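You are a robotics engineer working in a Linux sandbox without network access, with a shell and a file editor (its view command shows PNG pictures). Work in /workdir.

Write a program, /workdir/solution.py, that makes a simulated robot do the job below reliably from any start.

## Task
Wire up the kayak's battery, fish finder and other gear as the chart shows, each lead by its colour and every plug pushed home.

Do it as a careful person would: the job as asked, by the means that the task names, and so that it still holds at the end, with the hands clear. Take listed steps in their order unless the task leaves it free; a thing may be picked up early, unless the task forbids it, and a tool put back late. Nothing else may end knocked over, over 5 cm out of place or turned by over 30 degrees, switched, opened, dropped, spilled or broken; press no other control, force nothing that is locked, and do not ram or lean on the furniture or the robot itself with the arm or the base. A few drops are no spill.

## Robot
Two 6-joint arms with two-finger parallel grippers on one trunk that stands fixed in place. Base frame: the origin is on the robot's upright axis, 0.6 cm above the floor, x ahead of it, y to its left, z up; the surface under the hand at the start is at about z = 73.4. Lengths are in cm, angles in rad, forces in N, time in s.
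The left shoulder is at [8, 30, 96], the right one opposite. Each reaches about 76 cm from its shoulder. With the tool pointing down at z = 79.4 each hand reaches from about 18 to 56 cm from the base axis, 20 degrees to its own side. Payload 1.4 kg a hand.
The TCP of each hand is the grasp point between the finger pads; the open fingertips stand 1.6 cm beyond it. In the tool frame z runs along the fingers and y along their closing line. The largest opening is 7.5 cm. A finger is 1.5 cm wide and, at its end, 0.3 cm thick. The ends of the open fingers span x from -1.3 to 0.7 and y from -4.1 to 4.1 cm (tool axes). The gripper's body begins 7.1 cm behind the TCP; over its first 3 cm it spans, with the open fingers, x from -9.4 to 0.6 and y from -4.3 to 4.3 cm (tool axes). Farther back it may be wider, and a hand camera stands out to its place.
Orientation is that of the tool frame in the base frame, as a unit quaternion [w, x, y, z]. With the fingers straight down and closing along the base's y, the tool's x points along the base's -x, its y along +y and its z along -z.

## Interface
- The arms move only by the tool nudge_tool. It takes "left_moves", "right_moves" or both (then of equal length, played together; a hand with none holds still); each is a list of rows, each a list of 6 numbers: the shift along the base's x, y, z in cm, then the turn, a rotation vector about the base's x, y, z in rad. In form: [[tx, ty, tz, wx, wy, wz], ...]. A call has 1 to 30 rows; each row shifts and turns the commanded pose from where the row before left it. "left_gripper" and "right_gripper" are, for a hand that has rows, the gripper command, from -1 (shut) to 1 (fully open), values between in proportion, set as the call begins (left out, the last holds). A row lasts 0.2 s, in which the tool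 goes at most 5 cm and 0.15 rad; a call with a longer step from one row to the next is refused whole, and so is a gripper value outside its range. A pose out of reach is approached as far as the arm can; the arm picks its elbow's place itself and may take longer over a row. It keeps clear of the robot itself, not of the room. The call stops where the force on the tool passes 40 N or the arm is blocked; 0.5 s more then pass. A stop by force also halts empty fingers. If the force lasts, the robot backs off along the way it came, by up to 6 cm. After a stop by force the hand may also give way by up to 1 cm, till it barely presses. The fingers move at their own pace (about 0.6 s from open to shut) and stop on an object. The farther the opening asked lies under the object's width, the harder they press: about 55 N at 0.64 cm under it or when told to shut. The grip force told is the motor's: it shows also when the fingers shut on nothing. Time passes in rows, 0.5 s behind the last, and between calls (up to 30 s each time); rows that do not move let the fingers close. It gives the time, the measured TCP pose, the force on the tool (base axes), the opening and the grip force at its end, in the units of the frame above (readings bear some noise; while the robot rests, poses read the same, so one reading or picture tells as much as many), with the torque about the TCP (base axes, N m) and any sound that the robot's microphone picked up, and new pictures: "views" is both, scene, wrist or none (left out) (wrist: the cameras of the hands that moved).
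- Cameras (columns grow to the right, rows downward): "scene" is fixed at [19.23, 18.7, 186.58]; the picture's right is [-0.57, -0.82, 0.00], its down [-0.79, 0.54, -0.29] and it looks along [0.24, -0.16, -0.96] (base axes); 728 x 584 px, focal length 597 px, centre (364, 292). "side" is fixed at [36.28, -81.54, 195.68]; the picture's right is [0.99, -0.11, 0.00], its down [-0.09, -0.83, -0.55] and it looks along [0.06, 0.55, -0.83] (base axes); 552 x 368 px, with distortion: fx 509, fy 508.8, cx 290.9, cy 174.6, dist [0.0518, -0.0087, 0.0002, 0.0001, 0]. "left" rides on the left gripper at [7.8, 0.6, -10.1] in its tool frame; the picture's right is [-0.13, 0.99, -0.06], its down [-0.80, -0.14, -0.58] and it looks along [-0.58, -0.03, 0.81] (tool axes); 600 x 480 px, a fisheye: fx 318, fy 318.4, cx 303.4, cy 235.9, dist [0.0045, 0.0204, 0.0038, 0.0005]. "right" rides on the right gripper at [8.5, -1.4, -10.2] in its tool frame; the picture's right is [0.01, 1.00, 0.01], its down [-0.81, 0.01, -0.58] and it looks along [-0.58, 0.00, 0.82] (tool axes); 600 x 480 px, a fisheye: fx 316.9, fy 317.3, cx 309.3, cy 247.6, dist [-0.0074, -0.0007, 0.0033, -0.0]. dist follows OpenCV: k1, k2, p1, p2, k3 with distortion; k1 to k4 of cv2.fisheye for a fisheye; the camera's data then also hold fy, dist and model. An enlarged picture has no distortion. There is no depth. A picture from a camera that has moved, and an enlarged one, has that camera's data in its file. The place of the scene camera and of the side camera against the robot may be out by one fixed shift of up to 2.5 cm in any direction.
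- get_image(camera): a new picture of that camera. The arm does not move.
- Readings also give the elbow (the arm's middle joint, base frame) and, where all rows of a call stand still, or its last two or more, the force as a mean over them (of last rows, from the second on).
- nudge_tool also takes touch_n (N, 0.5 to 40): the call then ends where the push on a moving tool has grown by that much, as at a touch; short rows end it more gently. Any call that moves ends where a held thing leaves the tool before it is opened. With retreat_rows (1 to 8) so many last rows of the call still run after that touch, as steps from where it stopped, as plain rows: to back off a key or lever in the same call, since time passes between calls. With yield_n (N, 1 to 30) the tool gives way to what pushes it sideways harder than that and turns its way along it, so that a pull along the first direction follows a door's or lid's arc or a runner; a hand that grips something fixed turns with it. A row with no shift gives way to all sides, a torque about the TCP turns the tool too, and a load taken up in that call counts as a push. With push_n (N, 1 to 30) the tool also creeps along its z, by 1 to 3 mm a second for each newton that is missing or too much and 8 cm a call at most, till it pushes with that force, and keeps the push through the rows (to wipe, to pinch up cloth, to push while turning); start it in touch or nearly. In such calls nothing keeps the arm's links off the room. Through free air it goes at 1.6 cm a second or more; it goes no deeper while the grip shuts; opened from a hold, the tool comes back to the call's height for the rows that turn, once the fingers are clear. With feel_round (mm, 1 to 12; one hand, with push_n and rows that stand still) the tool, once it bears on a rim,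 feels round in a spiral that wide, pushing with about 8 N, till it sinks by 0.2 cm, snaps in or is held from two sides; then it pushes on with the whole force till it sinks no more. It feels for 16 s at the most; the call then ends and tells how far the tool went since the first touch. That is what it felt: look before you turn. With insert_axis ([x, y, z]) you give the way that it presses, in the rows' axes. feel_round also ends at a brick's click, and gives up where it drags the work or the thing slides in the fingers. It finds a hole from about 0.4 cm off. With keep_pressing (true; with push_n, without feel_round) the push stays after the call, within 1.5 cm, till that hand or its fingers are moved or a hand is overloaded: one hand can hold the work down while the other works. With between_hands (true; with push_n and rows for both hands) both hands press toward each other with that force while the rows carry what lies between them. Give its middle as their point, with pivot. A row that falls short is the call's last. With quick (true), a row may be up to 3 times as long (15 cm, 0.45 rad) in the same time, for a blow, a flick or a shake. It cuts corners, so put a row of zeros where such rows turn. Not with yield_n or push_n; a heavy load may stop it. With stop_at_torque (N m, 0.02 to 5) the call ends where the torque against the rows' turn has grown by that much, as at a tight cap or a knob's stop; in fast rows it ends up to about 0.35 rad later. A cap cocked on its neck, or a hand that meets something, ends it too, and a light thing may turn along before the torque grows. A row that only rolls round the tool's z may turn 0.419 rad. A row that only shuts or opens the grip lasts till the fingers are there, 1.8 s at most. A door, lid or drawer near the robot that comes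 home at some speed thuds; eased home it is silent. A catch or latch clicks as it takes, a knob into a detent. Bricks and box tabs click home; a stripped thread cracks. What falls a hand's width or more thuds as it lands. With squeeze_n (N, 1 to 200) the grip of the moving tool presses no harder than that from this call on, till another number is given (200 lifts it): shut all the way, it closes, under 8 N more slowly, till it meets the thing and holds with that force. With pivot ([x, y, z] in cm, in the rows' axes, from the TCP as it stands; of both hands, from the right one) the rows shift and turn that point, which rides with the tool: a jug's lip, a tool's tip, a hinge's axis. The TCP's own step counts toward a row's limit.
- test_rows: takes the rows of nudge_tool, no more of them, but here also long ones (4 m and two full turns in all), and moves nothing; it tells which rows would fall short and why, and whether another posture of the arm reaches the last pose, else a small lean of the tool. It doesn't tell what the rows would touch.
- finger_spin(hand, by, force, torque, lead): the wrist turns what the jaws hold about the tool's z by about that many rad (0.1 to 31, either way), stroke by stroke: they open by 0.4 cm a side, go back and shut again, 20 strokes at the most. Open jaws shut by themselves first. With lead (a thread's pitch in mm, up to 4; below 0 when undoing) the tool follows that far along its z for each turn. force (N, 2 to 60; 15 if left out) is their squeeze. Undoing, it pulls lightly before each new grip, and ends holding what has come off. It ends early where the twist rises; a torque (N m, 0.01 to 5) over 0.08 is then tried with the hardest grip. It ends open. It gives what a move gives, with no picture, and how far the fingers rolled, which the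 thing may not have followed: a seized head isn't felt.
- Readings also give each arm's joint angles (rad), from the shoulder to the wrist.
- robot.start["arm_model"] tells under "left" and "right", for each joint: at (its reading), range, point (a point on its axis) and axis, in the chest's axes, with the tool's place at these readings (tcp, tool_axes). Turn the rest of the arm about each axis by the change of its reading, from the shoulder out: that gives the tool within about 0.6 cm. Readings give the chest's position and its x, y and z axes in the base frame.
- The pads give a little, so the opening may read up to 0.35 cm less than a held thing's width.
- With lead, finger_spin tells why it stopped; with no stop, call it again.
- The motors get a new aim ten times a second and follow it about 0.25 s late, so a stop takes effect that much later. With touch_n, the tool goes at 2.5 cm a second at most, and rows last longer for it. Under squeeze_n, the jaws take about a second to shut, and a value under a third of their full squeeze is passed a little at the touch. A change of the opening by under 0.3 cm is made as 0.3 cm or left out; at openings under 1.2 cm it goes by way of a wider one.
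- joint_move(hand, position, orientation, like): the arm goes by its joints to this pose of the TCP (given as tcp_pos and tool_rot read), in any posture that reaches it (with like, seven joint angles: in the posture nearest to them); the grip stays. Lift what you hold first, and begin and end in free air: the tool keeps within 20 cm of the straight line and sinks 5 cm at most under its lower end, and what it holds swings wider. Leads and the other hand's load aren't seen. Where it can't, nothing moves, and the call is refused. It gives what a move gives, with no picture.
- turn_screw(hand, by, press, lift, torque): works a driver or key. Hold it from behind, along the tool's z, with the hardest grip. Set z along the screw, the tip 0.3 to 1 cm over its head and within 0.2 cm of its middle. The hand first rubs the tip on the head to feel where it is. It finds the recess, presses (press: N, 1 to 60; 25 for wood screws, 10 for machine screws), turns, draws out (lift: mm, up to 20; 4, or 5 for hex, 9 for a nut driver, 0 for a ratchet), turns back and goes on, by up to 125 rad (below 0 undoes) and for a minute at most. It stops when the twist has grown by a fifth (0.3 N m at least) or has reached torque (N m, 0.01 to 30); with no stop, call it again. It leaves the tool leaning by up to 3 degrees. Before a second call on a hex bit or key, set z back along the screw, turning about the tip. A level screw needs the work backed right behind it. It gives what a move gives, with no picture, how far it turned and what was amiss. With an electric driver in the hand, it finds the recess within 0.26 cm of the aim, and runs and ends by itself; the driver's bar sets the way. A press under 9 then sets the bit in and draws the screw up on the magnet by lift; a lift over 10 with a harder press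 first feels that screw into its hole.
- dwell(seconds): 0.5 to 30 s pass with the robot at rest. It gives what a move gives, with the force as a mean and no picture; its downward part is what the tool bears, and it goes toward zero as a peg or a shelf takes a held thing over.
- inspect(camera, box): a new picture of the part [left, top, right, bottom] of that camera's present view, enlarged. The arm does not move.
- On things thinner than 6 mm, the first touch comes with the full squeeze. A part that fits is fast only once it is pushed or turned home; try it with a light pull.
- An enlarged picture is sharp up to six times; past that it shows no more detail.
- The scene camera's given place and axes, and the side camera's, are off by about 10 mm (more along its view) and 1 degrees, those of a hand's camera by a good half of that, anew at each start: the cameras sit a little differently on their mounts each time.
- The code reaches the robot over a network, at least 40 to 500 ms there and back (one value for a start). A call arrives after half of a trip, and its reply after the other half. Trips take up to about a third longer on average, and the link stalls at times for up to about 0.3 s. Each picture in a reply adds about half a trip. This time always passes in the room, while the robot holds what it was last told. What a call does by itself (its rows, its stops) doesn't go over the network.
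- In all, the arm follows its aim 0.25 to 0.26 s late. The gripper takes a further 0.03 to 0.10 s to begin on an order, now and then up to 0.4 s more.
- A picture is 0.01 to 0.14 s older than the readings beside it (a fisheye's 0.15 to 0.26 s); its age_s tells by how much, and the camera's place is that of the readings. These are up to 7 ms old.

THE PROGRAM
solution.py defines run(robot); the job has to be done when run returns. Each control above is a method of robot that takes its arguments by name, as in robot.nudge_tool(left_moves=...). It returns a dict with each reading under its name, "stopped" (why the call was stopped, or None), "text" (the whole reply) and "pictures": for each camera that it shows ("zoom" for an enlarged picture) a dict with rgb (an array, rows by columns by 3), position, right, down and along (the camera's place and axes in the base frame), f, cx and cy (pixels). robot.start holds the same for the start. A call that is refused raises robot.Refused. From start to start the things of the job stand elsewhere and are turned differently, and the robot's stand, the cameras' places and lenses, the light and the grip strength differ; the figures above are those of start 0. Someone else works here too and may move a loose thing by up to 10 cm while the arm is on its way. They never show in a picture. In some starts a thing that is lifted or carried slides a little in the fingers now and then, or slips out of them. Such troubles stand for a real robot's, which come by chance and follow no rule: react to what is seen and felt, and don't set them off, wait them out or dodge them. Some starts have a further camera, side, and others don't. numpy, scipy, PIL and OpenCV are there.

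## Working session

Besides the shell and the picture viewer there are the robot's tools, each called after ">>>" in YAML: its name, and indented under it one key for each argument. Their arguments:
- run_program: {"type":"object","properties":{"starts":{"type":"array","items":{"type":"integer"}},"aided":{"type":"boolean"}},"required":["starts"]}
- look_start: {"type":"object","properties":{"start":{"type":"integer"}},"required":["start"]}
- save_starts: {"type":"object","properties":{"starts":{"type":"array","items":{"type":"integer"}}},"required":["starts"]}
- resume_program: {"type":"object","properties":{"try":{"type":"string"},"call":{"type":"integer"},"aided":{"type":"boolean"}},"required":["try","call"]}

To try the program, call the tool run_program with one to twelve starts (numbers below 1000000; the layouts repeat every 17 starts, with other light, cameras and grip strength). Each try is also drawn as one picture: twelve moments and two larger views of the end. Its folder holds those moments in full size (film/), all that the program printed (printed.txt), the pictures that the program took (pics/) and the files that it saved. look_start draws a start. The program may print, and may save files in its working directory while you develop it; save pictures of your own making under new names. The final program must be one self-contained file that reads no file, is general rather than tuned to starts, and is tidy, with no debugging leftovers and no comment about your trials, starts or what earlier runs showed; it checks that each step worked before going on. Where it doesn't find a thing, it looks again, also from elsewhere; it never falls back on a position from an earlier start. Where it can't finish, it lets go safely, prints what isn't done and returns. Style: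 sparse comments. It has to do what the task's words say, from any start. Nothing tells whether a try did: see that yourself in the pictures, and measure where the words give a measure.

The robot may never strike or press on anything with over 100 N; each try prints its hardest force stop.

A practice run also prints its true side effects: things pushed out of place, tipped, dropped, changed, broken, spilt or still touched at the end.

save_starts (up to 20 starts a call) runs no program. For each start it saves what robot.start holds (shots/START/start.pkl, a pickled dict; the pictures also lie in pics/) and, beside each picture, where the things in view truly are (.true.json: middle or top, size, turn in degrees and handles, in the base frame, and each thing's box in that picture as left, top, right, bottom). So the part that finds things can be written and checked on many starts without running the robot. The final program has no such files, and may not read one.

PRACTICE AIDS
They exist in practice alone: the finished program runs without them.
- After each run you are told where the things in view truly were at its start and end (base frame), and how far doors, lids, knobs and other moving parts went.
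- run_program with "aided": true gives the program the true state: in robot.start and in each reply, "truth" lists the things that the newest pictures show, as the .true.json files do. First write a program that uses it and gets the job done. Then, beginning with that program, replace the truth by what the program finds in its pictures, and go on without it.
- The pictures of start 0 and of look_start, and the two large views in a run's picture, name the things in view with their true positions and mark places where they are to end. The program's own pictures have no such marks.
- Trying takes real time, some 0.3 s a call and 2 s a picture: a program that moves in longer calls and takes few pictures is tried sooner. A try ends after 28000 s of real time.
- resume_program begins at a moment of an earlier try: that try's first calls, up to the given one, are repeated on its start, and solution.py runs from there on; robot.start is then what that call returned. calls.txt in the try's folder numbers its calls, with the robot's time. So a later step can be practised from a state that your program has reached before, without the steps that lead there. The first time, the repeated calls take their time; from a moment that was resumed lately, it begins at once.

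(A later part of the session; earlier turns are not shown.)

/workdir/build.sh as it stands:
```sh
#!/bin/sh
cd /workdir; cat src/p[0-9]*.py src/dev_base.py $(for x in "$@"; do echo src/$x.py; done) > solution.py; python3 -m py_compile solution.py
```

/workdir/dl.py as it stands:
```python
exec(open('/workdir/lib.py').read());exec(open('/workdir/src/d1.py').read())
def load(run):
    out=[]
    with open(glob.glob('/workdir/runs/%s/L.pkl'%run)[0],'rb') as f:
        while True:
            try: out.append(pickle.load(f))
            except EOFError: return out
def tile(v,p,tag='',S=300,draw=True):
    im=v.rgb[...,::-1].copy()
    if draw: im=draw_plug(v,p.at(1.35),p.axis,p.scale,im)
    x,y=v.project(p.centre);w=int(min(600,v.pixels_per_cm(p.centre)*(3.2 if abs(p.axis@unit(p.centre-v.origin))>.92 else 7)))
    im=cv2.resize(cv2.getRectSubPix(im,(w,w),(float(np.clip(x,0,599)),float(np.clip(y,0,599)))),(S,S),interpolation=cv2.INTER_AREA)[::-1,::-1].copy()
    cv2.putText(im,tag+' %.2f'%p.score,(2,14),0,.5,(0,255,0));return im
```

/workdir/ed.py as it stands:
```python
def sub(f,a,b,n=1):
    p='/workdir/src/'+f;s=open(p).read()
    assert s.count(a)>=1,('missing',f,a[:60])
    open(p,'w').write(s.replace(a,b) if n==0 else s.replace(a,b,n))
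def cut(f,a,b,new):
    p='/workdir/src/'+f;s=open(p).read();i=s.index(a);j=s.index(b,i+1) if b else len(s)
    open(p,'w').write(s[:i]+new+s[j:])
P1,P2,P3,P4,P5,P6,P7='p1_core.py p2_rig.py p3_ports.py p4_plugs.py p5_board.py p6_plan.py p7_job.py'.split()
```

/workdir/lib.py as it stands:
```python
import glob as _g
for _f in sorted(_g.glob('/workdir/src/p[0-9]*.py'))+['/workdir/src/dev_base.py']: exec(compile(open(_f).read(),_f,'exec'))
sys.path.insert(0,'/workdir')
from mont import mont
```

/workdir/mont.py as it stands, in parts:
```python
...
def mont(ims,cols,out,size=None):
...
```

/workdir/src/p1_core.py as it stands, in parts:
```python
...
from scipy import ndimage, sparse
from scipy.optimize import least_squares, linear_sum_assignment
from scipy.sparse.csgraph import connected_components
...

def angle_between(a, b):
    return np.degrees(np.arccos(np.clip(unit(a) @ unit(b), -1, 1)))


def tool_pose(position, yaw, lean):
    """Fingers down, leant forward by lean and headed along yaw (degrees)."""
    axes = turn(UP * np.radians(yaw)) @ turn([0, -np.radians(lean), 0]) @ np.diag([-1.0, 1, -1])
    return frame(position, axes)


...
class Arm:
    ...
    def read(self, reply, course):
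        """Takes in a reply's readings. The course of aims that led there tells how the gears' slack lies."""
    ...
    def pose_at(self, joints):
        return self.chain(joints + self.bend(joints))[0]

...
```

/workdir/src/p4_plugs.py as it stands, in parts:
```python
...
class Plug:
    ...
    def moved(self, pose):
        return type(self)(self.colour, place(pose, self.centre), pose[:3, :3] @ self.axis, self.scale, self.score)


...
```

```bash
cd /workdir && cat src/p6*.py
```

```text
# ---------------------------------------------------------------- planning

PAD = np.array([0.05, 0, 1.17])  # where a plug lies between the fingertips, in the tool frame
LIFT = 5.5


class Grasp:
    """A way to take a plug or a cable: how far along it, with what lean and roll, and whether from its front."""

    def __init__(self, arm, along, lean, roll=0, reverse=False):
        self.arm, self.along, self.lean, self.roll, self.reverse = arm, along, lean, roll, reverse

    def pose(self, plug):
        yaw = yaw_of(plug.axis) + 180 * self.reverse
        lean = self.lean + min(0, rise_of(plug.axis)) * (self.lean > 40)
        axes = turn(heading(yaw) * np.radians(self.roll)) @ tool_pose(0, yaw, lean)[:3, :3]
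        pose = frame(plug.at(self.along) - axes @ PAD, axes)
        lowest = min(plug.centre[2], plug.at(self.along)[2]) - 0.62 * plug.scale
        rise = turn(heading(yaw) * np.radians(self.roll)) @ UP
        return shifted(pose, rise / rise[2] * (lowest - place(pose, FINGERTIPS)[:, 2].min()))

    def held(self, plug):
        return plug.moved(np.linalg.inv(self.pose(plug)))


def pose_holding(held, plug, roll=0, tilt=0):
    """The tool's pose that puts a held plug in another's place, rolled about its axis and tilted about its tip."""
    def axes(axis, side):
        side = unit(side - axis * (side @ axis))
        return np.c_[axis, side, np.cross(axis, side)]

    side = turn(plug.axis * np.radians(roll)) @ np.cross(UP, plug.axis)
    turned = turn(-side * np.radians(tilt)) @ axes(plug.axis, side) @ axes(held.axis, np.array([0, 1.0, 0])).T
    return frame(plug.at(PLUG_TIP) - turned @ held.at(PLUG_TIP), turned)


def crowding(clutter, plug, along):
    """The cost of other leads lying on a plug or cable, or where the fingers come down beside it."""
    side = unit(np.cross(UP, plug.axis))
    swept = plug.at(along + np.linspace(-0.5, 0.5, 3))[:, None] + np.linspace(-1.4, 1.4, 9)[:, None] * side
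    nose = plug.at(np.linspace(0, 2.2, 5) * plug.radius / Plug.radius)
    beside, ahead = (clutter.room(points, plug.colour).min() for points in (swept, nose))
    return 80 * max(0, 0.4 - beside) + 40 * max(0, 0.4 - ahead)


def opening_for(clutter, piece, along):
    """An opening with which the fingertips come down on the bare bench beside a plug or cable."""
    def room(opening):
        tips = piece.at(along + np.linspace(-0.5, 0.5, 3))[:, None] + np.outer([1, -1], side) * (opening / 2 + 0.15)
        return min(0.3, clutter.room(tips, piece.colour).min())

    side = unit(np.cross(UP, piece.axis))
    openings = (1.5, OPENING, 1.0) if isinstance(piece, Stretch) else (OPENING, 1.8)
    return max(openings, key=room) if max(map(room, openings)) > 0 else openings[1]


class Planner:
    """Chooses poses and paths that the arms can reach without touching anything."""

    def __init__(self, board, arms):
        self.board, self.arms = board, arms

    def cost(self, arm, poses, least=0.25):
        """How cramped a run of poses is for an arm; infinite if it cannot take them."""
        joints, cost = None, 0
        for pose in poses:
            joints = arm.joints_for(pose, joints)
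            room = -1 if joints is None else arm_clearance(self.board, arm, joints)
            if room < least:
                return np.inf
            slack = min(np.min(joints - arm.limits[0]), np.min(arm.limits[1] - joints))
            cost = max(cost, 4 * max(0, 1 - room) + 12 * max(0, 0.25 - slack) + abs(joints[5]) + abs(joints[0]))
        return cost

    def taking(self, grasp, plug):
        pose = grasp.pose(plug)
        return self.cost(grasp.arm, [shifted(pose, UP * rise) for rise in (0, 2, 4, LIFT)]) + abs(grasp.roll) / 4

    def plugging(self, arm, held, port):
        """The cost of plugging in a held plug, and the hand's best roll and tilt for it."""
        best = np.inf, 0, 0
        for extra, roll, tilt in sorted((abs(roll) / 6 + tilt * 0.9, roll, tilt)
                                        for roll in (0, -15, 15) for tilt in (0, 2, 4, 6, 9)):
            if extra + 1.5 < best[0]:
                seats = [self.board.seated_plug(port, held.colour, gap) for gap in (0, 4)]
                cost = self.cost(arm, [pose_holding(held, seat, roll, tilt) for seat in seats], least=0.1)
                best = min(best, (cost + extra, roll, tilt))
        return best

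    def direct(self, plug, port, arms):
        """The cost of taking a plug and plugging it in with the same grip, and the best grasp for that."""
        best = np.inf, None
        for arm in arms:
            grasps = [Grasp(arm, -0.6, lean, roll) for lean in (48, 45, 42) for roll in (0, -12, 12)]
            costs = [self.taking(grasp, plug) + (48 - grasp.lean) / 3 for grasp in grasps]
            if min(costs) < best[0]:
                grasp = grasps[np.argmin(costs)]
                cost = min(costs) + self.plugging(arm, grasp.held(plug), port)[0]
                best = (cost, grasp) if cost < best[0] else best
        return best

    def pressing(self, port, force):
        """The best grip on a plug in its port to push it so hard: (arm, the plug in the tool frame, roll)."""
        plug, best = self.board.seated_plug(port, port.colour), (np.inf, None)
        for arm, lean, roll in itertools.product(self.arms, (62, 58, 54, 49), (0, -15, 15, -30, 30, -42, 42)):
            held = Grasp(arm, -0.6, lean).held(plug)
            pose = pose_holding(held, plug, roll)
            cost = self.cost(arm, [pose, shifted(pose, UP * 3 - port.inward * 1.5)], least=0.1)
            if cost < np.inf:
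                strength = arm.loading(arm.joints_for(pose), held.at(PLUG_TIP), port.inward)[1]
                cost += abs(roll) / 8 + 2 * max(0, force - strength) + norm(arm.pose[:3, 3] - plug.centre) / 3
                best = (cost, (arm, held, roll)) if cost < best[0] else best
        if not best[1]:
            raise Trouble(f'the plug in {port} cannot be reached')
        return best[1]

    def any_grasp(self, piece):
        """The cost of taking a plug or cable only to move it, and the best grasp for that."""
        best = np.inf, None
        for roll, reverse, lean, arm in itertools.product((0, -11, 11, -20, 20), (False, True), (15, 0, 35), self.arms):
            grasp = Grasp(arm, 0, lean, roll, reverse)
            if abs(roll) / 4 + 2 < best[0]:
                cost = self.taking(grasp, piece) + abs(lean - 15) / 20
                best = (cost, grasp) if cost < best[0] else best
        return best

    def moves(self, end, port, k, piece, clutter):
        """Ways to move a lead by a piece at its cable's k-th point: (cost, its places, the plug then), best first."""
        board, plug, far, root = self.board, end.plug, end.cable[-1], self.board.root(end.colour)
        length, way, bend = (values.ravel() for values in np.meshgrid(
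            [3, 5, 8, 12, 17], np.radians(np.arange(0, 360, 20)), np.radians([0, -20, 20, -45, 45, -80, 80])))
        shifts = length[:, None] * np.c_[np.cos(way), np.sin(way), 0 * way]
        goals = piece.centre + shifts
        pivot = end.cable[min(k + 32, len(end.cable) - 1)]
        old, new = piece.centre - pivot, goals - pivot
        swing = np.arctan2(np.cross(old, new)[:, 2], new @ old)
        twist = 1.2 * swing + bend

        def carried(point, angle, part=1.0):
            offset, angle = (point - piece.centre) * [1, 1, 0], angle[:, None] * part
            return point + shifts * part + offset * (np.cos(angle) - 1) + np.cross(UP, offset) * np.sin(angle)

        centres = dragged = carried(plug.centre, twist)
        axes = carried(plug.at(1), twist) - centres
        if k > 8:  # from afar a plug may turn with the hand or be dragged after it
            leader, dragged = end.cable[k - 6], plug.centre
            for part in np.linspace(0.1, 1, 10):
                ahead = carried(leader, twist, part)
                dragged = ahead + unit(dragged - ahead) * norm(plug.centre - leader)
        doubt = np.clip(k - 2, 0, 20) / 10
        cost = (0.15 + 0.2 * doubt + crowding(clutter, piece, 0) / 60) * length
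        cost += (4 + 8 * doubt) * np.abs(bend) + 2 * np.abs(swing)
        slack = norm(old) - (new @ unit(old) + norm(new)) / 2
        cost += 1.2 * (slack - 5).clip(0)
        if root is not None:
            leash = max(norm(piece.centre - root), 0.85 * TRACE_STEP * (len(end.cable) - k) * (norm(far - root) < 12))
            cost += 20 * (norm(goals - root) - leash).clip(0)
        else:
            pushed = far + np.outer(slack.clip(0), unit(far - end.cable[-8]))
            swung = far + (carried(far, twist) - far) * np.clip((40 + k - len(end.cable)) / 25, 0, 1)
            cost += sum(4 * (board.beyond(points) - board.beyond(far)).clip(0) for points in (pushed, swung))
            cost += 3 * (3 - board.clearance(pushed)).clip(0) * (slack > 1)
        for points in (centres, dragged):
            room = np.min([clutter.room(points + axes * along, end.colour) for along in (-2, 0, 2)], 0)
            cost += 2 * (3.5 - room).clip(0) + 1.2 * (7 - board.clearance(points)).clip(0)
        nearer = (shifts @ unit(plug.centre - end.cable[max(k, 0)])).clip(0)
        shoved = plug.centre + np.outer(nearer, plug.axis - 0.5 * board.inward) if k > 8 else centres
        outcomes = [centres, dragged, shoved, goals, *(carried(plug.centre, swing * part) for part in (0.5, 2.2))]
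        cost += sum(1.5 * board.beyond(points - 1.5 * board.inward) ** 1.5 for points in outcomes)
        cost += 4 * (2 - clutter.room(goals, end.colour)).clip(0) + 16 * (np.abs(board.turn_due(end, port) - twist) - 1.8).clip(0)
        cost += sum(1.5 * (clutter.room(piece.centre + shifts * part, end.colour) < 1.3) for part in (0.3, 0.5, 0.7))
        for i in np.argsort(cost)[:14]:
            places = [type(piece)(end.colour, piece.centre + shifts[i] * part + UP * LIFT,
                                  turn(UP * twist[i] * part) @ piece.axis, piece.scale) for part in (0.5, 1)]
            yield (cost[i], places[int(abs(twist[i]) < 1.5):],
                   Plug(end.colour, board.at_height((centres[i] + dragged[i]) / 2, 0.75), axes[i] * [1, 1, 0], plug.scale))

    def shift(self, end, port, clutter, setbacks):
        """The best way to bring a plug where it can be taken for a port: (grasp, piece to take, its places)."""
        holds = [(k, end.stretch(k)) for k in (2, 5, *range(8, len(end.cable) - 12, 4))]
        best = np.inf, None
        for k, piece in [(-3, end.plug)] * bool(end.plug.score) + holds:
            over = self.board.beyond(piece.centre) - (2.5 if k > 0 else 4.5)
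            base = (0.35 + 0.5 * min(3, self.board.beyond(end.plug.centre))) * max(k, 0) + 15 * max(0, over)
            base += crowding(clutter, piece, 0) * (1 if k > 0 else 0.4) + 12 * setbacks(piece)
            cost, grasp = self.any_grasp(piece) if base + 5 < best[0] and over < 2 else (np.inf, None)
            for extra, places, plug in self.moves(end, port, k, piece, clutter) if grasp else []:
                extra += base + cost
                if extra < best[0]:
                    poses = [grasp.pose(stop) for stop in [piece] + places]
                    extra += 0.3 * self.cost(grasp.arm, poses + [shifted(poses[-1], -UP * LIFT)])
                if extra + 2 < best[0]:
                    extra += 0.4 * min(35, self.direct(plug, port, self.arms)[0])
                    best = (extra, (grasp, piece, places)) if extra < best[0] else best
        if not best[1]:
            raise Trouble(f'the {end.colour} lead cannot be moved')
        return best[1]

    def haul(self, end, clutter, setbacks):
        """The best way to hoist a lead that hangs from its port and swing it over the bench: (grasp, piece, its places)."""
        board = self.board
        port, other = sorted(board.ports_for(end.colour), key=lambda port: not port.colour)
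        root, outward = board.root(end.colour), yaw_of(-board.inward)
        best = np.inf, None
        for k, way, swing, share in itertools.product(range(2, len(end.cable) - 12, 2), (1, -1), (68, 55), (0.8, 0.5)):
            piece = end.stretch(k)
            leash, tail = 0.9 * norm(piece.centre - root), TRACE_STEP * k + 2
            rise = min(share * leash, 0.7 * tail)

            def at(bearing, up, yaw):
                return Stretch(end.colour, root + heading(bearing) * np.sqrt(leash ** 2 - up ** 2) + UP * up, heading(yaw), piece.scale)

            places = [at(yaw_of(piece.centre - root), up, yaw_of(piece.axis)) for up in (rise / 2, rise)]
            places += [at(outward + way * swing, up, outward + way * (swing + 25)) for up in (rise, rise / 2, 0)]
            laid = places[-1].at(np.linspace(0, tail, 8))
            base = (0.7 * k + crowding(clutter, piece, 0) + 4 * setbacks(piece) + 20 * max(0, board.beyond(piece.centre) - 2)
                    + (68 - swing) / 4 + 8 * (0.8 - share) + 4 * board.beyond(laid).max()
                    + np.sum(clutter.room(laid, end.colour) < 1.5) + 6 * ((other.centre - port.centre) @ places[-1].axis < 0))
            for arm, reverse, lean in itertools.product(self.arms, (True, False), (15, 0, -15)):
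                grasp = Grasp(arm, 0, lean, 0, reverse)
                if base + 1 < best[0] and board.beyond(piece.centre) < 3.5:
                    cost = base + self.cost(arm, [grasp.pose(stop) for stop in [piece] + places])
                    best = (cost, (grasp, piece, places)) if cost < best[0] else best
        if not best[1]:
            raise Trouble(f'the {end.colour} lead cannot be brought back from the edge')
        return best[1]

    def route(self, arm, goal, held=None):
        """A joint path to a pose: straight if that is clear, else by way of poses farther from the gear."""
        end = arm.joints_for(goal)
        if end is None:
            raise Trouble('a pose is out of reach')
        start = arm.pose
        wanted = min(1.5, *(arm_clearance(self.board, arm, joints, held) - 0.15 for joints in (arm.joints, end)))
        lowest = min(place(pose, HAND)[:, 2].min() for pose in (start, goal)) - 1
        detours = [(0, 0), (0, 3), (0, 7), (2, 11)] if held else [(0, 0), (4, 0), (4, 4), (10, 0), (10, 6), (18, 4), (2, 9)]
        for legs in sorted(itertools.product(detours, repeat=2), key=np.sum):
            stops = [shifted(pose, UP * up - self.board.inward * back)
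                     for pose, (up, back) in zip((start, goal), legs) if up or back]
            path = [arm.joints]
            for stop in stops + [goal]:
                joints = arm.joints_for(stop)
                if joints is None:
                    break
                leg = straight_path(arm, path[-1], stop, 2.5) or joint_path(arm, path[-1], joints)
                if any(arm_clearance(self.board, arm, joints, held) < wanted
                       or place(arm.pose_at(joints), HAND)[:, 2].min() < lowest for joints in leg):
                    break
                path += leg
            else:
                return path[1:]
        raise Trouble('there is no clear way')

    def overhead(self, arm, piece):
        """A pose from which an arm's camera looks down on a plug or cable, if it can be helped not along it."""
        bearing = yaw_of(piece.centre - arm.points[0])
        for most, lean, height, swing in itertools.product((0.6, 1), (0, -12, 12, 25, 40), (9, 13, 17), (0, -40, 40, -80, 80)):
            ahead = heading(bearing + swing) * (2 - height * np.tan(np.radians(lean)))
            pose = tool_pose(piece.centre + ahead + UP * height, bearing + swing, lean)
            sight = unit(piece.centre - place(pose, arm.camera[:3, 3]))
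            if abs(sight @ piece.axis) < most and self.cost(arm, [pose], least=1.5) < np.inf:
                return pose
        raise Trouble('a lead cannot be looked at')

    def lookout(self, arm, aside):
        """A pose high over the bench's front, from which the camera sees from the bench's edge to the ports."""
        along = np.cross(UP, self.board.inward)
        ports = self.board.middle + along * (aside * arm.side - self.board.middle[1]) / along[1]
        edge = self.board.at_height(ports - [28, 0, 0], 0)
        for lean in range(30, -1, -2):
            pose = tool_pose([np.clip(ports[0] - 26, 23, 32), aside * arm.side, ports[2] + 21], 0, lean)
            local = place(np.linalg.inv(pose @ arm.camera), edge)
            if abs(local[1]) < 0.9 * local[2]:
                break
        return pose
```

```bash
cd /workdir && ls runs/031_start74 | head -50 | tr '\n' ' '; awk '/^\[?5[3-9][0-9]|^\[?6[0-7][0-9]/' runs/031_start74/printed.txt | cut -c1-230 | head -70; grep -n "539" runs/031_start74/printed.txt | head -3
```

```text
L.pkl S108.pkl S136.pkl S149.pkl S167.pkl S212.pkl S217.pkl S235.pkl S253.pkl S27.pkl S285.pkl S331.pkl S337.pkl S352.pkl S359.pkl S378.pkl S412.pkl S442.pkl S46.pkl S470.pkl S522.pkl S539.pkl S622.pkl S625.pkl S637.pkl S654.pkl S671.pkl S731.pkl S734.pkl S92.pkl calls.txt film film.png pics printed.txt solution.py start.pkl [539] LOOK cpu136
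[542] examine L y[34.8  1.5 74.8] y-89 r-3 s0.78 -> ( y[35.2  1.3 74.7] y-93 r3 s0.87 ) 
[545] take G(l l45 r0) y[35.2  1.3 74.7] y-93 r3 s0.87 -> y[-0.43  0.    1.61] y180 r44 s0.40 w1.26
[573] pressing fish finder SONAR 31 -> (L y[-0.25 -0.    1.69] y-180 r62 s0.00 15) 
[590] pressing fish finder SONAR 35 -> (L y[-0.25 -0.    1.69] y-180 r62 s0.00 30) 
[602] pressing fish finder SONAR 35 -> (L y[-0.25 -0.    1.69] y-180 r62 s0.00 30) 
[612] pressing fish finder SONAR 35 -> (L y[-0.25 -0.    1.69] y-180 r62 s0.00 30) 
[622] LOOK cpu141
[625] LOOK cpu142
[628] pressing fish finder SONAR 35 -> (R y[-0.25 -0.    1.69] y-180 r62 s0.00 0) 
[637] LOOK cpu144
[641] shift y[44.9  2.3 74.8] y-36 r-1 s0.68 n49 fish finder SONAR -> (G(l l15 r0) y~[40.1 17.6 74.4] y-108 r0 s0.00) y~[36.2 20.8 79.9] y-122 r0 s0.00
[641] examine L y~[40.1 17.6 74.4] y-108 r0 s0.00 -> ( y~[39.6 17.7 74.4] y-108 r0 s1.07 ) 
[643] take G(l l15 r0) y~[39.6 17.7 74.4] y-108 r0 s1.07 -> y~[0.11 0.   1.1 ] y180 r15 s1.05 w0.31
[654] LOOK cpu148
[657] shift y[41.6  7.8 74.8] y-41 r-1 s0.57 n46 fish finder SONAR -> (G(l l15 r0) y~[37.7 12.1 74.4] y-71 r0 s0.00) y~[33.  13.8 79.9] y-85 r0 s0.00
[657] examine L y~[37.7 12.1 74.4] y-71 r0 s0.00 -> ( y~[37.1 11.9 74.4] y-65 r0 s1.11 ) 
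[659] take G(l l15 r0) y~[37.1 11.9 74.4] y-65 r0 s1.11 -> y~[0.13 0.   1.13] y-180 r15 s1.11 w0.31
[671] LOOK cpu151
[674] examine L y[34.6  7.4 74.8] y-56 r1 s0.79 -> ( y[35.   7.2 74.8] y-50 r-4 s0.87 ) 
[677] take G(l l48 r0) y[35.   7.2 74.8] y-50 r-4 s0.87 -> y[-0.44  0.    1.59] y180 r48 s0.81 w1.33
178:[539] LOOK cpu136
```

```bash
cd /workdir && cat src/d1.py | head -120; cat lg.py
```

```text
import traceback
def fmt(x):
    if isinstance(x,End): return fmt(x.plug)+' n%d'%len(x.cable)
    if isinstance(x,Plug): return '%s%s y%.0f r%.0f s%.2f'%(x.colour[0]+'~'*isinstance(x,Stretch),np.round(x.centre,1 if x.centre[2]>20 else 2),yaw_of(x.axis),rise_of(x.axis),x.score)
    if isinstance(x,Grasp): return 'G(%s l%d r%d%s)'%(x.arm.name[0],x.lean,x.roll,' rev'*x.reverse)
    if isinstance(x,Arm): return x.name[0].upper()
    if isinstance(x,(list,tuple)): return '('+' '.join(fmt(y) for y in x[:5])+')'
    if isinstance(x,np.ndarray): return 'turn%.0f'%yaw_of(x[:3,0]) if x.shape==(4,4) else str(x) if x.size<7 else ''
    if isinstance(x,float): return '%.2f'%x
    if isinstance(x,(View,Clutter,Job,Board,Planner,Rig,Scene)) or callable(x): return ''
    return str(x)
SPY=[None]
def trace(cls,name,args=True):
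    f=getattr(cls,name)
    def g(*a,**k):
        n=SPY[0].n;A=[fmt(x) for x in a if fmt(x) and args]
        try: r=f(*a,**k)
        except Trouble as e:
            print('[%d]'%n,name,*A,'!!');raise
        print('[%d]'%n,name,*A,'->',fmt(r[:2] if name in('shift','haul') else r),fmt(r[2][-1]) if name in('shift','haul') else 'w%.2f'%a[1].arm.opening if name=='take' else '');return r
    setattr(cls,name,g)
def keep(kind,*x):
    with open('L.pkl','ab') as f: pickle.dump((kind,SPY[0].n)+x,f)
def _gs(s):
    d={k:v for k,v in s.__dict__.items() if k not in('blurred','rgb','fingers')}
    d['jpg']=cv2.imencode('.jpg',s.rgb,[cv2.IMWRITE_JPEG_QUALITY,97,cv2.IMWRITE_JPEG_SAMPLING_FACTOR,cv2.IMWRITE_JPEG_SAMPLING_FACTOR_444])[1];d['fpng']=cv2.imencode('.png',s.fingers)[1];return d
View.__getstate__=_gs
def hook(job):
    SPY[0]=job.rig.robot
    for n in ('examine','take','line_up'): trace(Job,n)
    trace(Planner,'shift')
    le=Scene.loose_ends
    def g(s,*c):
        r=le(s,*c);print('   ends',fmt(r));return r
    Scene.loose_ends=g
    sr=sight_ring
    def g(v,c,*a):
        r=sr(v,c,*a);keep('ring',v,c,a,r);print('ring',r and '%s %.1f'%((r[0]-c)[1:],r[1]),end=' ');return r
    globals()['sight_ring']=g
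    fh=fit_held
    def g(v,h):
        r=fh(v,h);keep('held',v,h,r);d=(r.at(PLUG_TIP)-h.at(PLUG_TIP));print('held',np.array([d[1],d@np.cross(h.axis,[0,1,0])]),end=' ');return r
    globals()['fit_held']=g
    trace(Planner,'pressing')
    trace(Planner,'haul')
    ss=Scene.shows_seated
    def seated(s,p,c):
        r=ss(s,p,c)
        if r==(not p.colour): print('DOUBT',p,r)
        return r
    Scene.shows_seated=seated
    fb=Board.follow_battery
    def g(s,v):
        c=[p.centre for p in s.ports_of('battery')];r=fb(s,v)
        if r: print('BATTERY MOVED',[p.centre-x for p,x in zip(s.ports_of('battery'),c)][::3])
        return r
    Board.follow_battery=g
    fp=fit_plug
    def fit(view,plug,up,spread,reaches):
        r=fp(view,plug,up,spread,reaches)
        if len(reaches)>1: keep('fit',view,plug,up,spread,reaches,r)
        return r
    globals()['fit_plug']=fit
    fs=Clutter.fit_stretch
    fo=Rig.follow;cur=[]
    def wrap(name):
        f=getattr(Thrust,name)
        def g(s,*a):
            if name=='touch' or a in((31,),(35,)): print('push tilt0 roll%.0f'%rise_of(s.pose[:3,1]),end=' ')
            cur[:]=[s]
            try:
                r=f(s,*a)
                if name=='drive': print('HOME' if 'snap' in s.rig.sounds else 'MISS','g%.2f'%r)
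                elif not r: print('NOT',name)
                return r
            finally: cur.clear()
        setattr(Thrust,name,g)
    for n in ('touch','drive','withdraw'): wrap(n)
    pr=Thrust.press
    def press(s,f):
        pr(s,f);e=s.miss();print('%.0fN:%.2f,%.2f,%.2f'%(s.force,s.depth,e@np.cross(UP,s.direction),e[2]),end=' ')
    Thrust.press=press
    def follow(s,paths,*a,**k):
        r=fo(s,paths,*a,**k)
        x=[l for l in r['text'].split('\n') if not l.startswith(('left_','right_','left j','right j','chest','clock','stops so','hardest')) and l.strip() and 'age_s' not in l]
        if cur:
            if x: print(*x,end=' ')
        elif x: print('  #',SPY[0].n,' | '.join(x)[:300],[(a.force,a.opening) for a in paths])
        elif any(norm(a.force)>9 for a in paths): print('  #',SPY[0].n,'force',[a.force for a in paths])
        return r
    Rig.follow=follow
    cb=calibrate
    def cal(*a):
        r=cb(*a);print('calib',r);return r
    globals()['calibrate']=cal
    lo=Job.look_out
    st={k:v for k,v in job.rig.robot.start.items() if k!='pictures'};st['pictures']={k:v for k,v in job.rig.robot.start['pictures'].items() if k in('left','right')}
    pickle.dump(st,open('start.pkl','wb'))
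    def look(s,*a,**k):
        pickle.dump(dict(arms=s.rig.arms,job={k:v for k,v in s.__dict__.items() if k!='rig'}),open('S%d.pkl'%SPY[0].n,'wb'))
        print('[%d] LOOK cpu%.0f'%(SPY[0].n,time.process_time()));r=lo(s,*a,**k);keep('look',r.views,s.board);return r
    Job.look_out=look
def run(robot):
    t0=time.time()
    if RESUME:
        rig,D=resume(robot,RESUME);rig.robot.n=int(RESUME.split('/S')[1][:-4])
        job=Job.__new__(Job);job.__dict__.update(D['job']);job.rig=rig;[p.__dict__.setdefault(k,0) for p in job.board.ports.values() for k in('presses','doubts')];job.load=None;job.planner.arms=rig.arms
    else: job=Job(Spy(robot))
    hook(job)
    try:
        if not RESUME: job.survey();print('scale',job.board.scale)
        job.wire();job.let_go();job.report()
    except Exception: traceback.print_exc(file=sys.stdout)
    print('DONE',sum(bool(p.colour) for p in job.board.ports.values()),'cpu',time.process_time(),'real',time.time()-t0)
    print(' '*3000)
RESUME=None
import sys,re,glob
def rounds(run):
    t='\n'+open('/workdir/runs/%s/printed.txt'%run).read().rstrip()
    for part in re.split(r'\n(?=\[\d+\] (?:LOOK|pressing))',t)[1:]:
        n=re.match(r'\[(\d+)',part)[1];o=[n]
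        for l in part.split('\n'):
            l=re.sub(r'# \d+ head pan.*','',l)
            l=re.sub(r'\[ *(-?[\d.]+) +(-?[\d.]+) +([678]\d\.\d?) *\]',lambda m:'(%.0f,%.0f)'%(float(m[1]),float(m[2])),l)
            if 'LOOK' in l or 'head pan' in l and 'ring' not in l or l.startswith(('seated','   ends')): continue
            if m:=re.search(r'\] (shift|haul) (\S+) (y-?\d+) r\S+ s(\S+) .*-> \(G\((.*?)\) (\S+) y(-?\d+) .*?\) \w~?(\S+) y(-?\d+)',l): o.append('%s %s%s%s by %s %s>%s t%d'%(m[1][:2].upper(),m[2],m[3],'?'*(m[4]=='0.00'),m[5].replace(' ',''),m[6][1:] if '~' in m[6] else '',m[8],(int(m[9])-int(m[7])+180)%360-180))
            elif m:=re.search(r'examine (.) .*-> \( (\S+) (y-?\d+) r(-?\d+)',l):
                if len(o)<2: o.append(m[1]+' '+m[2]+m[3]+(' r'+m[4])*(abs(int(m[4]))>4))
            elif m:=re.search(r'take G\((.*?)\).*w([\d.]+)$',l):
                if not o[1].startswith('SH'): o.append(m[1][2:].replace(' r0',''))
            elif m:=re.search(r'held \[ *(\S+) +(\S+?) *\].*line_up .* s[\d.]+ (\S+) .*?(\S+) -?1.00 -> .* r(\d+) s(\S+)',l): o.append('%s.%s h%s r%s'%(m[3][:3],m[4][:3],m[2],m[5])+(' s'+m[6])*(float(m[6])<1))
            elif m:=re.match(r'push tilt(-?\d+) roll(-?\d+) .*(HOME|MISS) ?(\S*)',l):
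                s=re.findall(r'(-?\d+)N:(-?[\d.]+)',l);f=max(s,key=lambda x:int(x[0]));o.append('%s%s %sN d%s'%(('t%s '%m[1])*(abs(int(m[1]))>0),m[3],f[0],f[1])+' '+m[4]+' x%d'%l.count(' 3N')*(l.count(' 3N')>1)+' BLOCKED'*('stopped' in l))
            elif 'pressing' in l: o.append('PRESS')
            elif m:=re.search(r'examine (.) (\S+) (y-?\d+).*!!',l):
                if len(o)<2: o.append(m[1]+' '+m[2]+m[3])
            elif l.endswith('!!'): pass
            else: o.append(re.sub(r' +',' ',l.replace('TROUBLE the','!').replace('Looking again, as','!').replace('array','').replace('; the commanded pose is now the measured one',''))[:150])
        yield ' '.join(o).replace('0.','.') if 0 else ' '.join(o)
for a in sys.argv[1:]:
    if a[0]=='-': continue
    for d in sorted(glob.glob('/workdir/runs/'+a)):
        R=list(rounds(d.split('/')[-1]));print('==',d.split('/')[-1])
        R=[r for i,r in enumerate(R) if i==0 or r.split(' ',1)[1:]!=R[i-1].split(' ',1)[1:]]
        for r in R:
            if '-b' not in sys.argv or re.search(r'!|MISS|#|DONE|TROUBLE|Error|MOVED',r): print(r[:230])
```

```bash
cd /workdir && sed -n 182,200p runs/031_start74/printed.txt | cut -c1-330; cat > tmp/g.py <<'EOF'
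exec(open('dl.py').read())
L=load('031_start74');ims=[]
for r in L:
    if r[0]=='held' and 545<r[1]<575:
        for v in r[2]:
            ims.append(tile(v,r[4].moved(v.arm.pose_at(v.joints)),S=500))
    if r[0]=='fit' and 545<r[1]<550:
        ims.append(tile(r[2][-1],r[-1],S=500))
mont(ims,3,'tmp/lk.png')
EOF
python3 tmp/g.py
```

```text
ring [0.17 0.01] 0.7 held [0.18 0.29] [553] line_up L y[-0.43  0.    1.61] y180 r44 s0.40 fish finder SONAR -1.00 -> y[-0.44  0.18  1.6 ] y180 r36 s1.18 
push tilt0 roll0 3N:0.34,-0.10,0.16 3N:0.38,-0.19,0.08 9N:0.52,-0.16,-0.08 13N:0.52,-0.16,-0.12 16N:0.61,-0.19,-0.15 19N:0.66,-0.15,-0.20 21N:0.67,-0.16,-0.24 0N:0.88,0.12,0.07 MISS g0.30
[573] pressing fish finder SONAR 31 -> (L y[-0.25 -0.    1.69] y-180 r62 s0.00 15) 
push tilt0 roll15 9N:-0.12,-0.30,-0.20 13N:-0.16,-0.31,-0.25 16N:-0.17,-0.31,-0.27 19N:-0.18,-0.31,-0.32 22N:-0.18,-0.31,-0.34 25N:-0.19,-0.32,-0.38 28N:-0.21,-0.31,-0.40 30N:-0.21,-0.31,-0.41 0N:0.04,-0.13,0.08 MISS g-0.21
[590] pressing fish finder SONAR 35 -> (L y[-0.25 -0.    1.69] y-180 r62 s0.00 30) 
push tilt0 roll30 9N:-0.46,0.02,-0.74 13N:-0.51,0.02,-0.80 16N:-0.54,0.03,-0.83 0N:-0.37,0.26,-0.53 MISS g0.00
[602] pressing fish finder SONAR 35 -> (L y[-0.25 -0.    1.69] y-180 r62 s0.00 30) 
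push tilt0 roll30 9N:1.81,-1.03,1.74 0N:1.81,0.01,0.02 MISS g0.00
[612] pressing fish finder SONAR 35 -> (L y[-0.25 -0.    1.69] y-180 r62 s0.00 30) 
push tilt0 roll30 9N:1.82,-1.04,2.03 0N:1.88,-0.21,-0.15 MISS g0.00
[622] LOOK cpu141
  # 623 heard: thud [(array([ 0.3,  0.2, -0.3]), 2.28), (array([ 0.4, -1.3,  0.4]), 2.28)]
DOUBT fish finder SONAR False
[625] LOOK cpu142
DOUBT fish finder SONAR False
[628] pressing fish finder SONAR 35 -> (R y[-0.25 -0.    1.69] y-180 r62 s0.00 0) 
[637] LOOK cpu144
   ends (y[44.9  2.3 74.8] y-36 r-1 s0.68 n49)
[641] shift y[44.9  2.3 74.8] y-36 r-1 s0.68 n49 fish finder SONAR -> (G(l l15 r0) y~[40.1 17.6 74.4] y-108 r0 s0.00) y~[36.2 20.8 79.9] y-122 r0 s0.00
```

View /workdir/tmp/lk.png

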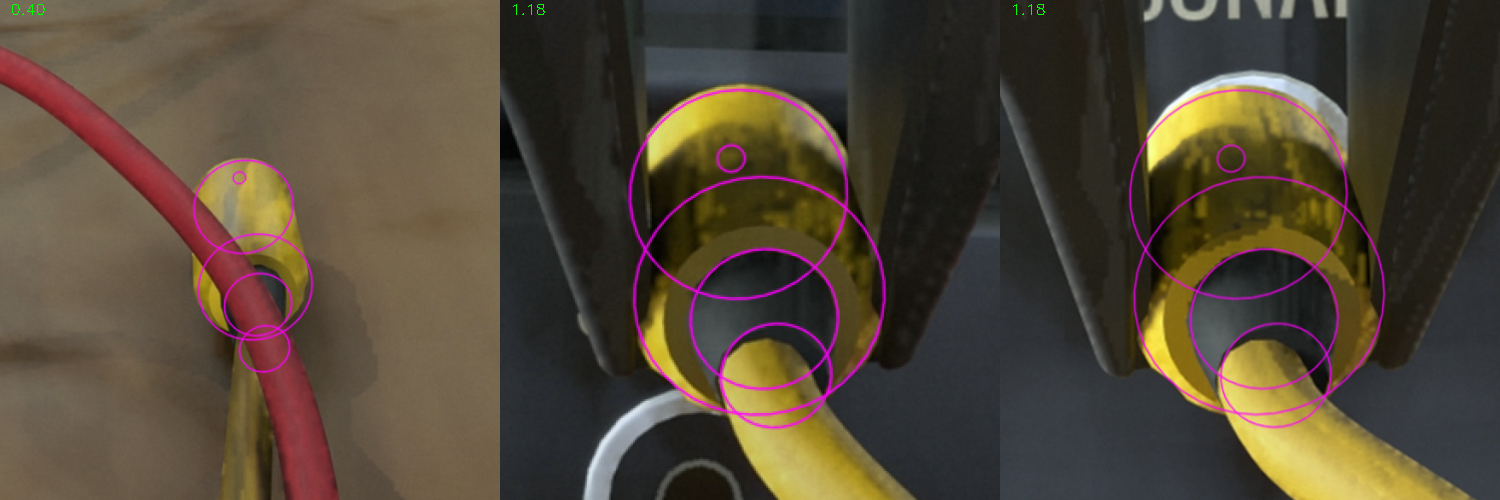

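```bash
cd /workdir && cat src/p[0-9]*.py > tmp/final.py && python3 - <<'EOF'
import ast,re,collections
s=open('/workdir/tmp/final.py').read();t=ast.parse(s)
names=set()
for n in ast.walk(t):
    if isinstance(n,(ast.FunctionDef,ast.ClassDef)): names.add(n.name)
    if isinstance(n,ast.Name) and isinstance(n.ctx,ast.Store): names.add(n.id)
    if isinstance(n,ast.Attribute) and isinstance(n.ctx,ast.Store): names.add(n.attr)
    if isinstance(n,ast.alias): names.add(n.asname or n.name)
    if isinstance(n,ast.arg): names.add(n.arg)
c=collections.Counter(re.findall(r'\w+',s))
print([n for n in names if c[n]<2]);print(max(len(l) for l in s.split('\n')),sum(len(l)>120 for l in s.split('\n')))
EOF
cat src/p3*.py; grep -n "angle_between\|least_squares\|linear_sum" src/d*.py *.py | grep -v solution | cut -c1-100
```

```text
['linear_sum_assignment', 'angle_between', '__str__']
136 24

# ---------------------------------------------------------------- ports

RING_RADIUS = 0.88


def ring_sightings(view):
    """Rough places of bright rings with a dark inside, ranged by their size."""
    grey = cv2.resize(view.grey, None, fx=2, fy=2, interpolation=cv2.INTER_CUBIC)
    ridges = cv2.morphologyEx(cv2.GaussianBlur(grey, (0, 0), 1), cv2.MORPH_TOPHAT, np.ones((13, 13)))
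    found = []
    for level in (70, 45, 28, 16):
        outlines, tree = cv2.findContours((ridges > level).astype(np.uint8), cv2.RETR_CCOMP, cv2.CHAIN_APPROX_NONE)
        for outline, link in zip(outlines, tree[0] if outlines else []):
            if link[3] < 0 or not 24 < len(outline) < 260:
                continue
            middle, sides, _ = cv2.fitEllipse(outline)
            if min(sides) < 0.35 * max(sides) or abs(cv2.contourArea(outline) / np.prod(sides) - 0.78) > 0.04:
                continue
            ray = view.rays((np.array(middle) - 0.5) / 2)
            point = view.origin + ray * view.pixels_per_cm(view.origin + ray * 30) * 30 * 1.5 / (max(sides) / 2)
            if all(norm(unit(p - view.origin) - ray) > 0.01 for p in found):
                found.append(point)
    return found


def find_rings(views):
    """Places where ring sightings from several views meet."""
    seen = [(k, p) for k, view in enumerate(views) for p in ring_sightings(view)]
    seen = [(k, p) for k, p in seen if 28 < p[0] < 85 and 66 < p[2] < 88]
    if len(seen) < 3:
        return []
    source, guesses = (np.array(column) for column in zip(*seen))
    origins = np.array([views[k].origin for k in source])
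    rays, ranges = unit(guesses - origins), norm(guesses - origins)

    def agreeing(point):
        reach = np.sum((point - origins) * rays, 1)
        return (norm(point - origins - rays * reach[:, None]) < 0.25) & (np.abs(reach / ranges - 1) < 0.22)

    votes = []
    for a, b in itertools.combinations(range(len(seen)), 2):
        if norm(guesses[a] - guesses[b]) < 9 and rays[a] @ rays[b] < 0.985:
            vote = agreeing(meeting_point(origins[[a, b]], rays[[a, b]]))
            if vote[a] and vote[b]:
                votes.append(vote)
    votes, rings = np.reshape(votes, (-1, len(seen))), []
    while len(votes) and votes.sum(1).max() >= 3:
        best = votes[votes.sum(1).argmax()]
        rings.append(meeting_point(origins[best], rays[best]))
        votes = votes & ~best
    return rings


def ring_marks(view, grid, inward, radius):
    """How much of an upright ring a view shows round each point of a grid, 0 to 1."""
    white = view.logs(0.6).min(2)
    marks = 0
    for angle in np.arange(20) * np.pi / 10:
        spoke = np.cross(inward, UP) * np.cos(angle) + UP * np.sin(angle)
        inner, crest, outer = (view.sample(grid + spoke * radius * part, white) for part in (0.6, 1, 1.45))
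        marks += np.tanh((crest - np.maximum(inner, outer)) / 0.4).clip(0) / 20
    return marks * view.shows(grid, 3)


def face_grid(centre, inward, across, heights):
    """Points on an upright face, as a picture seen from its front."""
    right = np.cross(inward, UP)
    return centre + across[None, :, None] * right + heights[:, None, None] * UP


def sight_ring(view, centre, inward, radius, leeway=0.8):
    """Where on its face a view shows a ring: (point, visible share), or None."""
    cell = 0.04
    span = np.arange(-round((leeway + 1.4) / cell), round((leeway + 1.4) / cell) + 1) * cell
    white = cv2.GaussianBlur(view.rgb.min(2).astype(np.float32), (0, 0), max(0.3, 0.02 * view.pixels_per_cm(centre)))
    patch = np.log(view.sample(face_grid(centre, inward, span, span), white) + 12)
    angles = np.linspace(0, 2 * np.pi, 72, endpoint=False)
    spokes = np.c_[np.cos(angles), np.sin(angles)]

    def at(points):
        return cv2.remap(patch, ((points - span[0]) / cell).astype(np.float32), None, cv2.INTER_LINEAR)

    def ridge(middle, r):
        inner, crest, outer = (at(middle + spokes * (r + d)) for d in (-0.24, 0, 0.24))
        return crest - np.maximum(inner, outer)

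    steps = np.arange(-leeway, leeway + 0.01, 0.06)
    trials = np.stack(np.meshgrid(steps, steps), -1).reshape(-1, 1, 2)
    middle = trials[ridge(trials, radius).clip(0, 0.7).sum(1).argmax(), 0]
    radii = radius + np.linspace(-0.22, 0.22, 23)
    strength = ridge(middle, radii[7:-7, None, None]).max(0)
    clear = strength > max(0.2, 0.55 * np.percentile(strength, 90))
    if clear.mean() < 0.2:
        return None
    profile = np.exp(at(middle + spokes * radii[:, None, None]))[:, clear]
    profile = np.maximum(profile - (0.4 * profile.max(0) + 0.6 * profile[[0, -1]].max(0)), 1e-6)
    crest = middle + spokes[clear] * (radii @ profile / profile.sum(0))[:, None]
    fit = least_squares(lambda v: np.r_[norm(crest - v[:2]) - v[2], (v[2] - radius) * (1 if clear.mean() > 0.8 else 9)],
                        np.r_[middle, radius], loss='soft_l1', f_scale=0.02)
    share = np.sum(np.abs(fit.fun[:-1]) < 0.06) / len(spokes)
    if share < 0.2:
        return None
    return face_grid(centre, inward, fit.x[:1], fit.x[1:2])[0, 0], share
```

```bash
cd /workdir && cat > tmp/e.py <<'EOF'
from ed import *
sub(P1,"least_squares, linear_sum_assignment","least_squares")
cut(P1,"def angle_between","def tool_pose","")
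EOF
python3 - < tmp/e.py; ./build.sh d1 && rm -rf src_032 && cp -r src src_032; df -h /workdir | tail -1
```

```text
/dev/vda        252G  7.3G   74G   9% /
```

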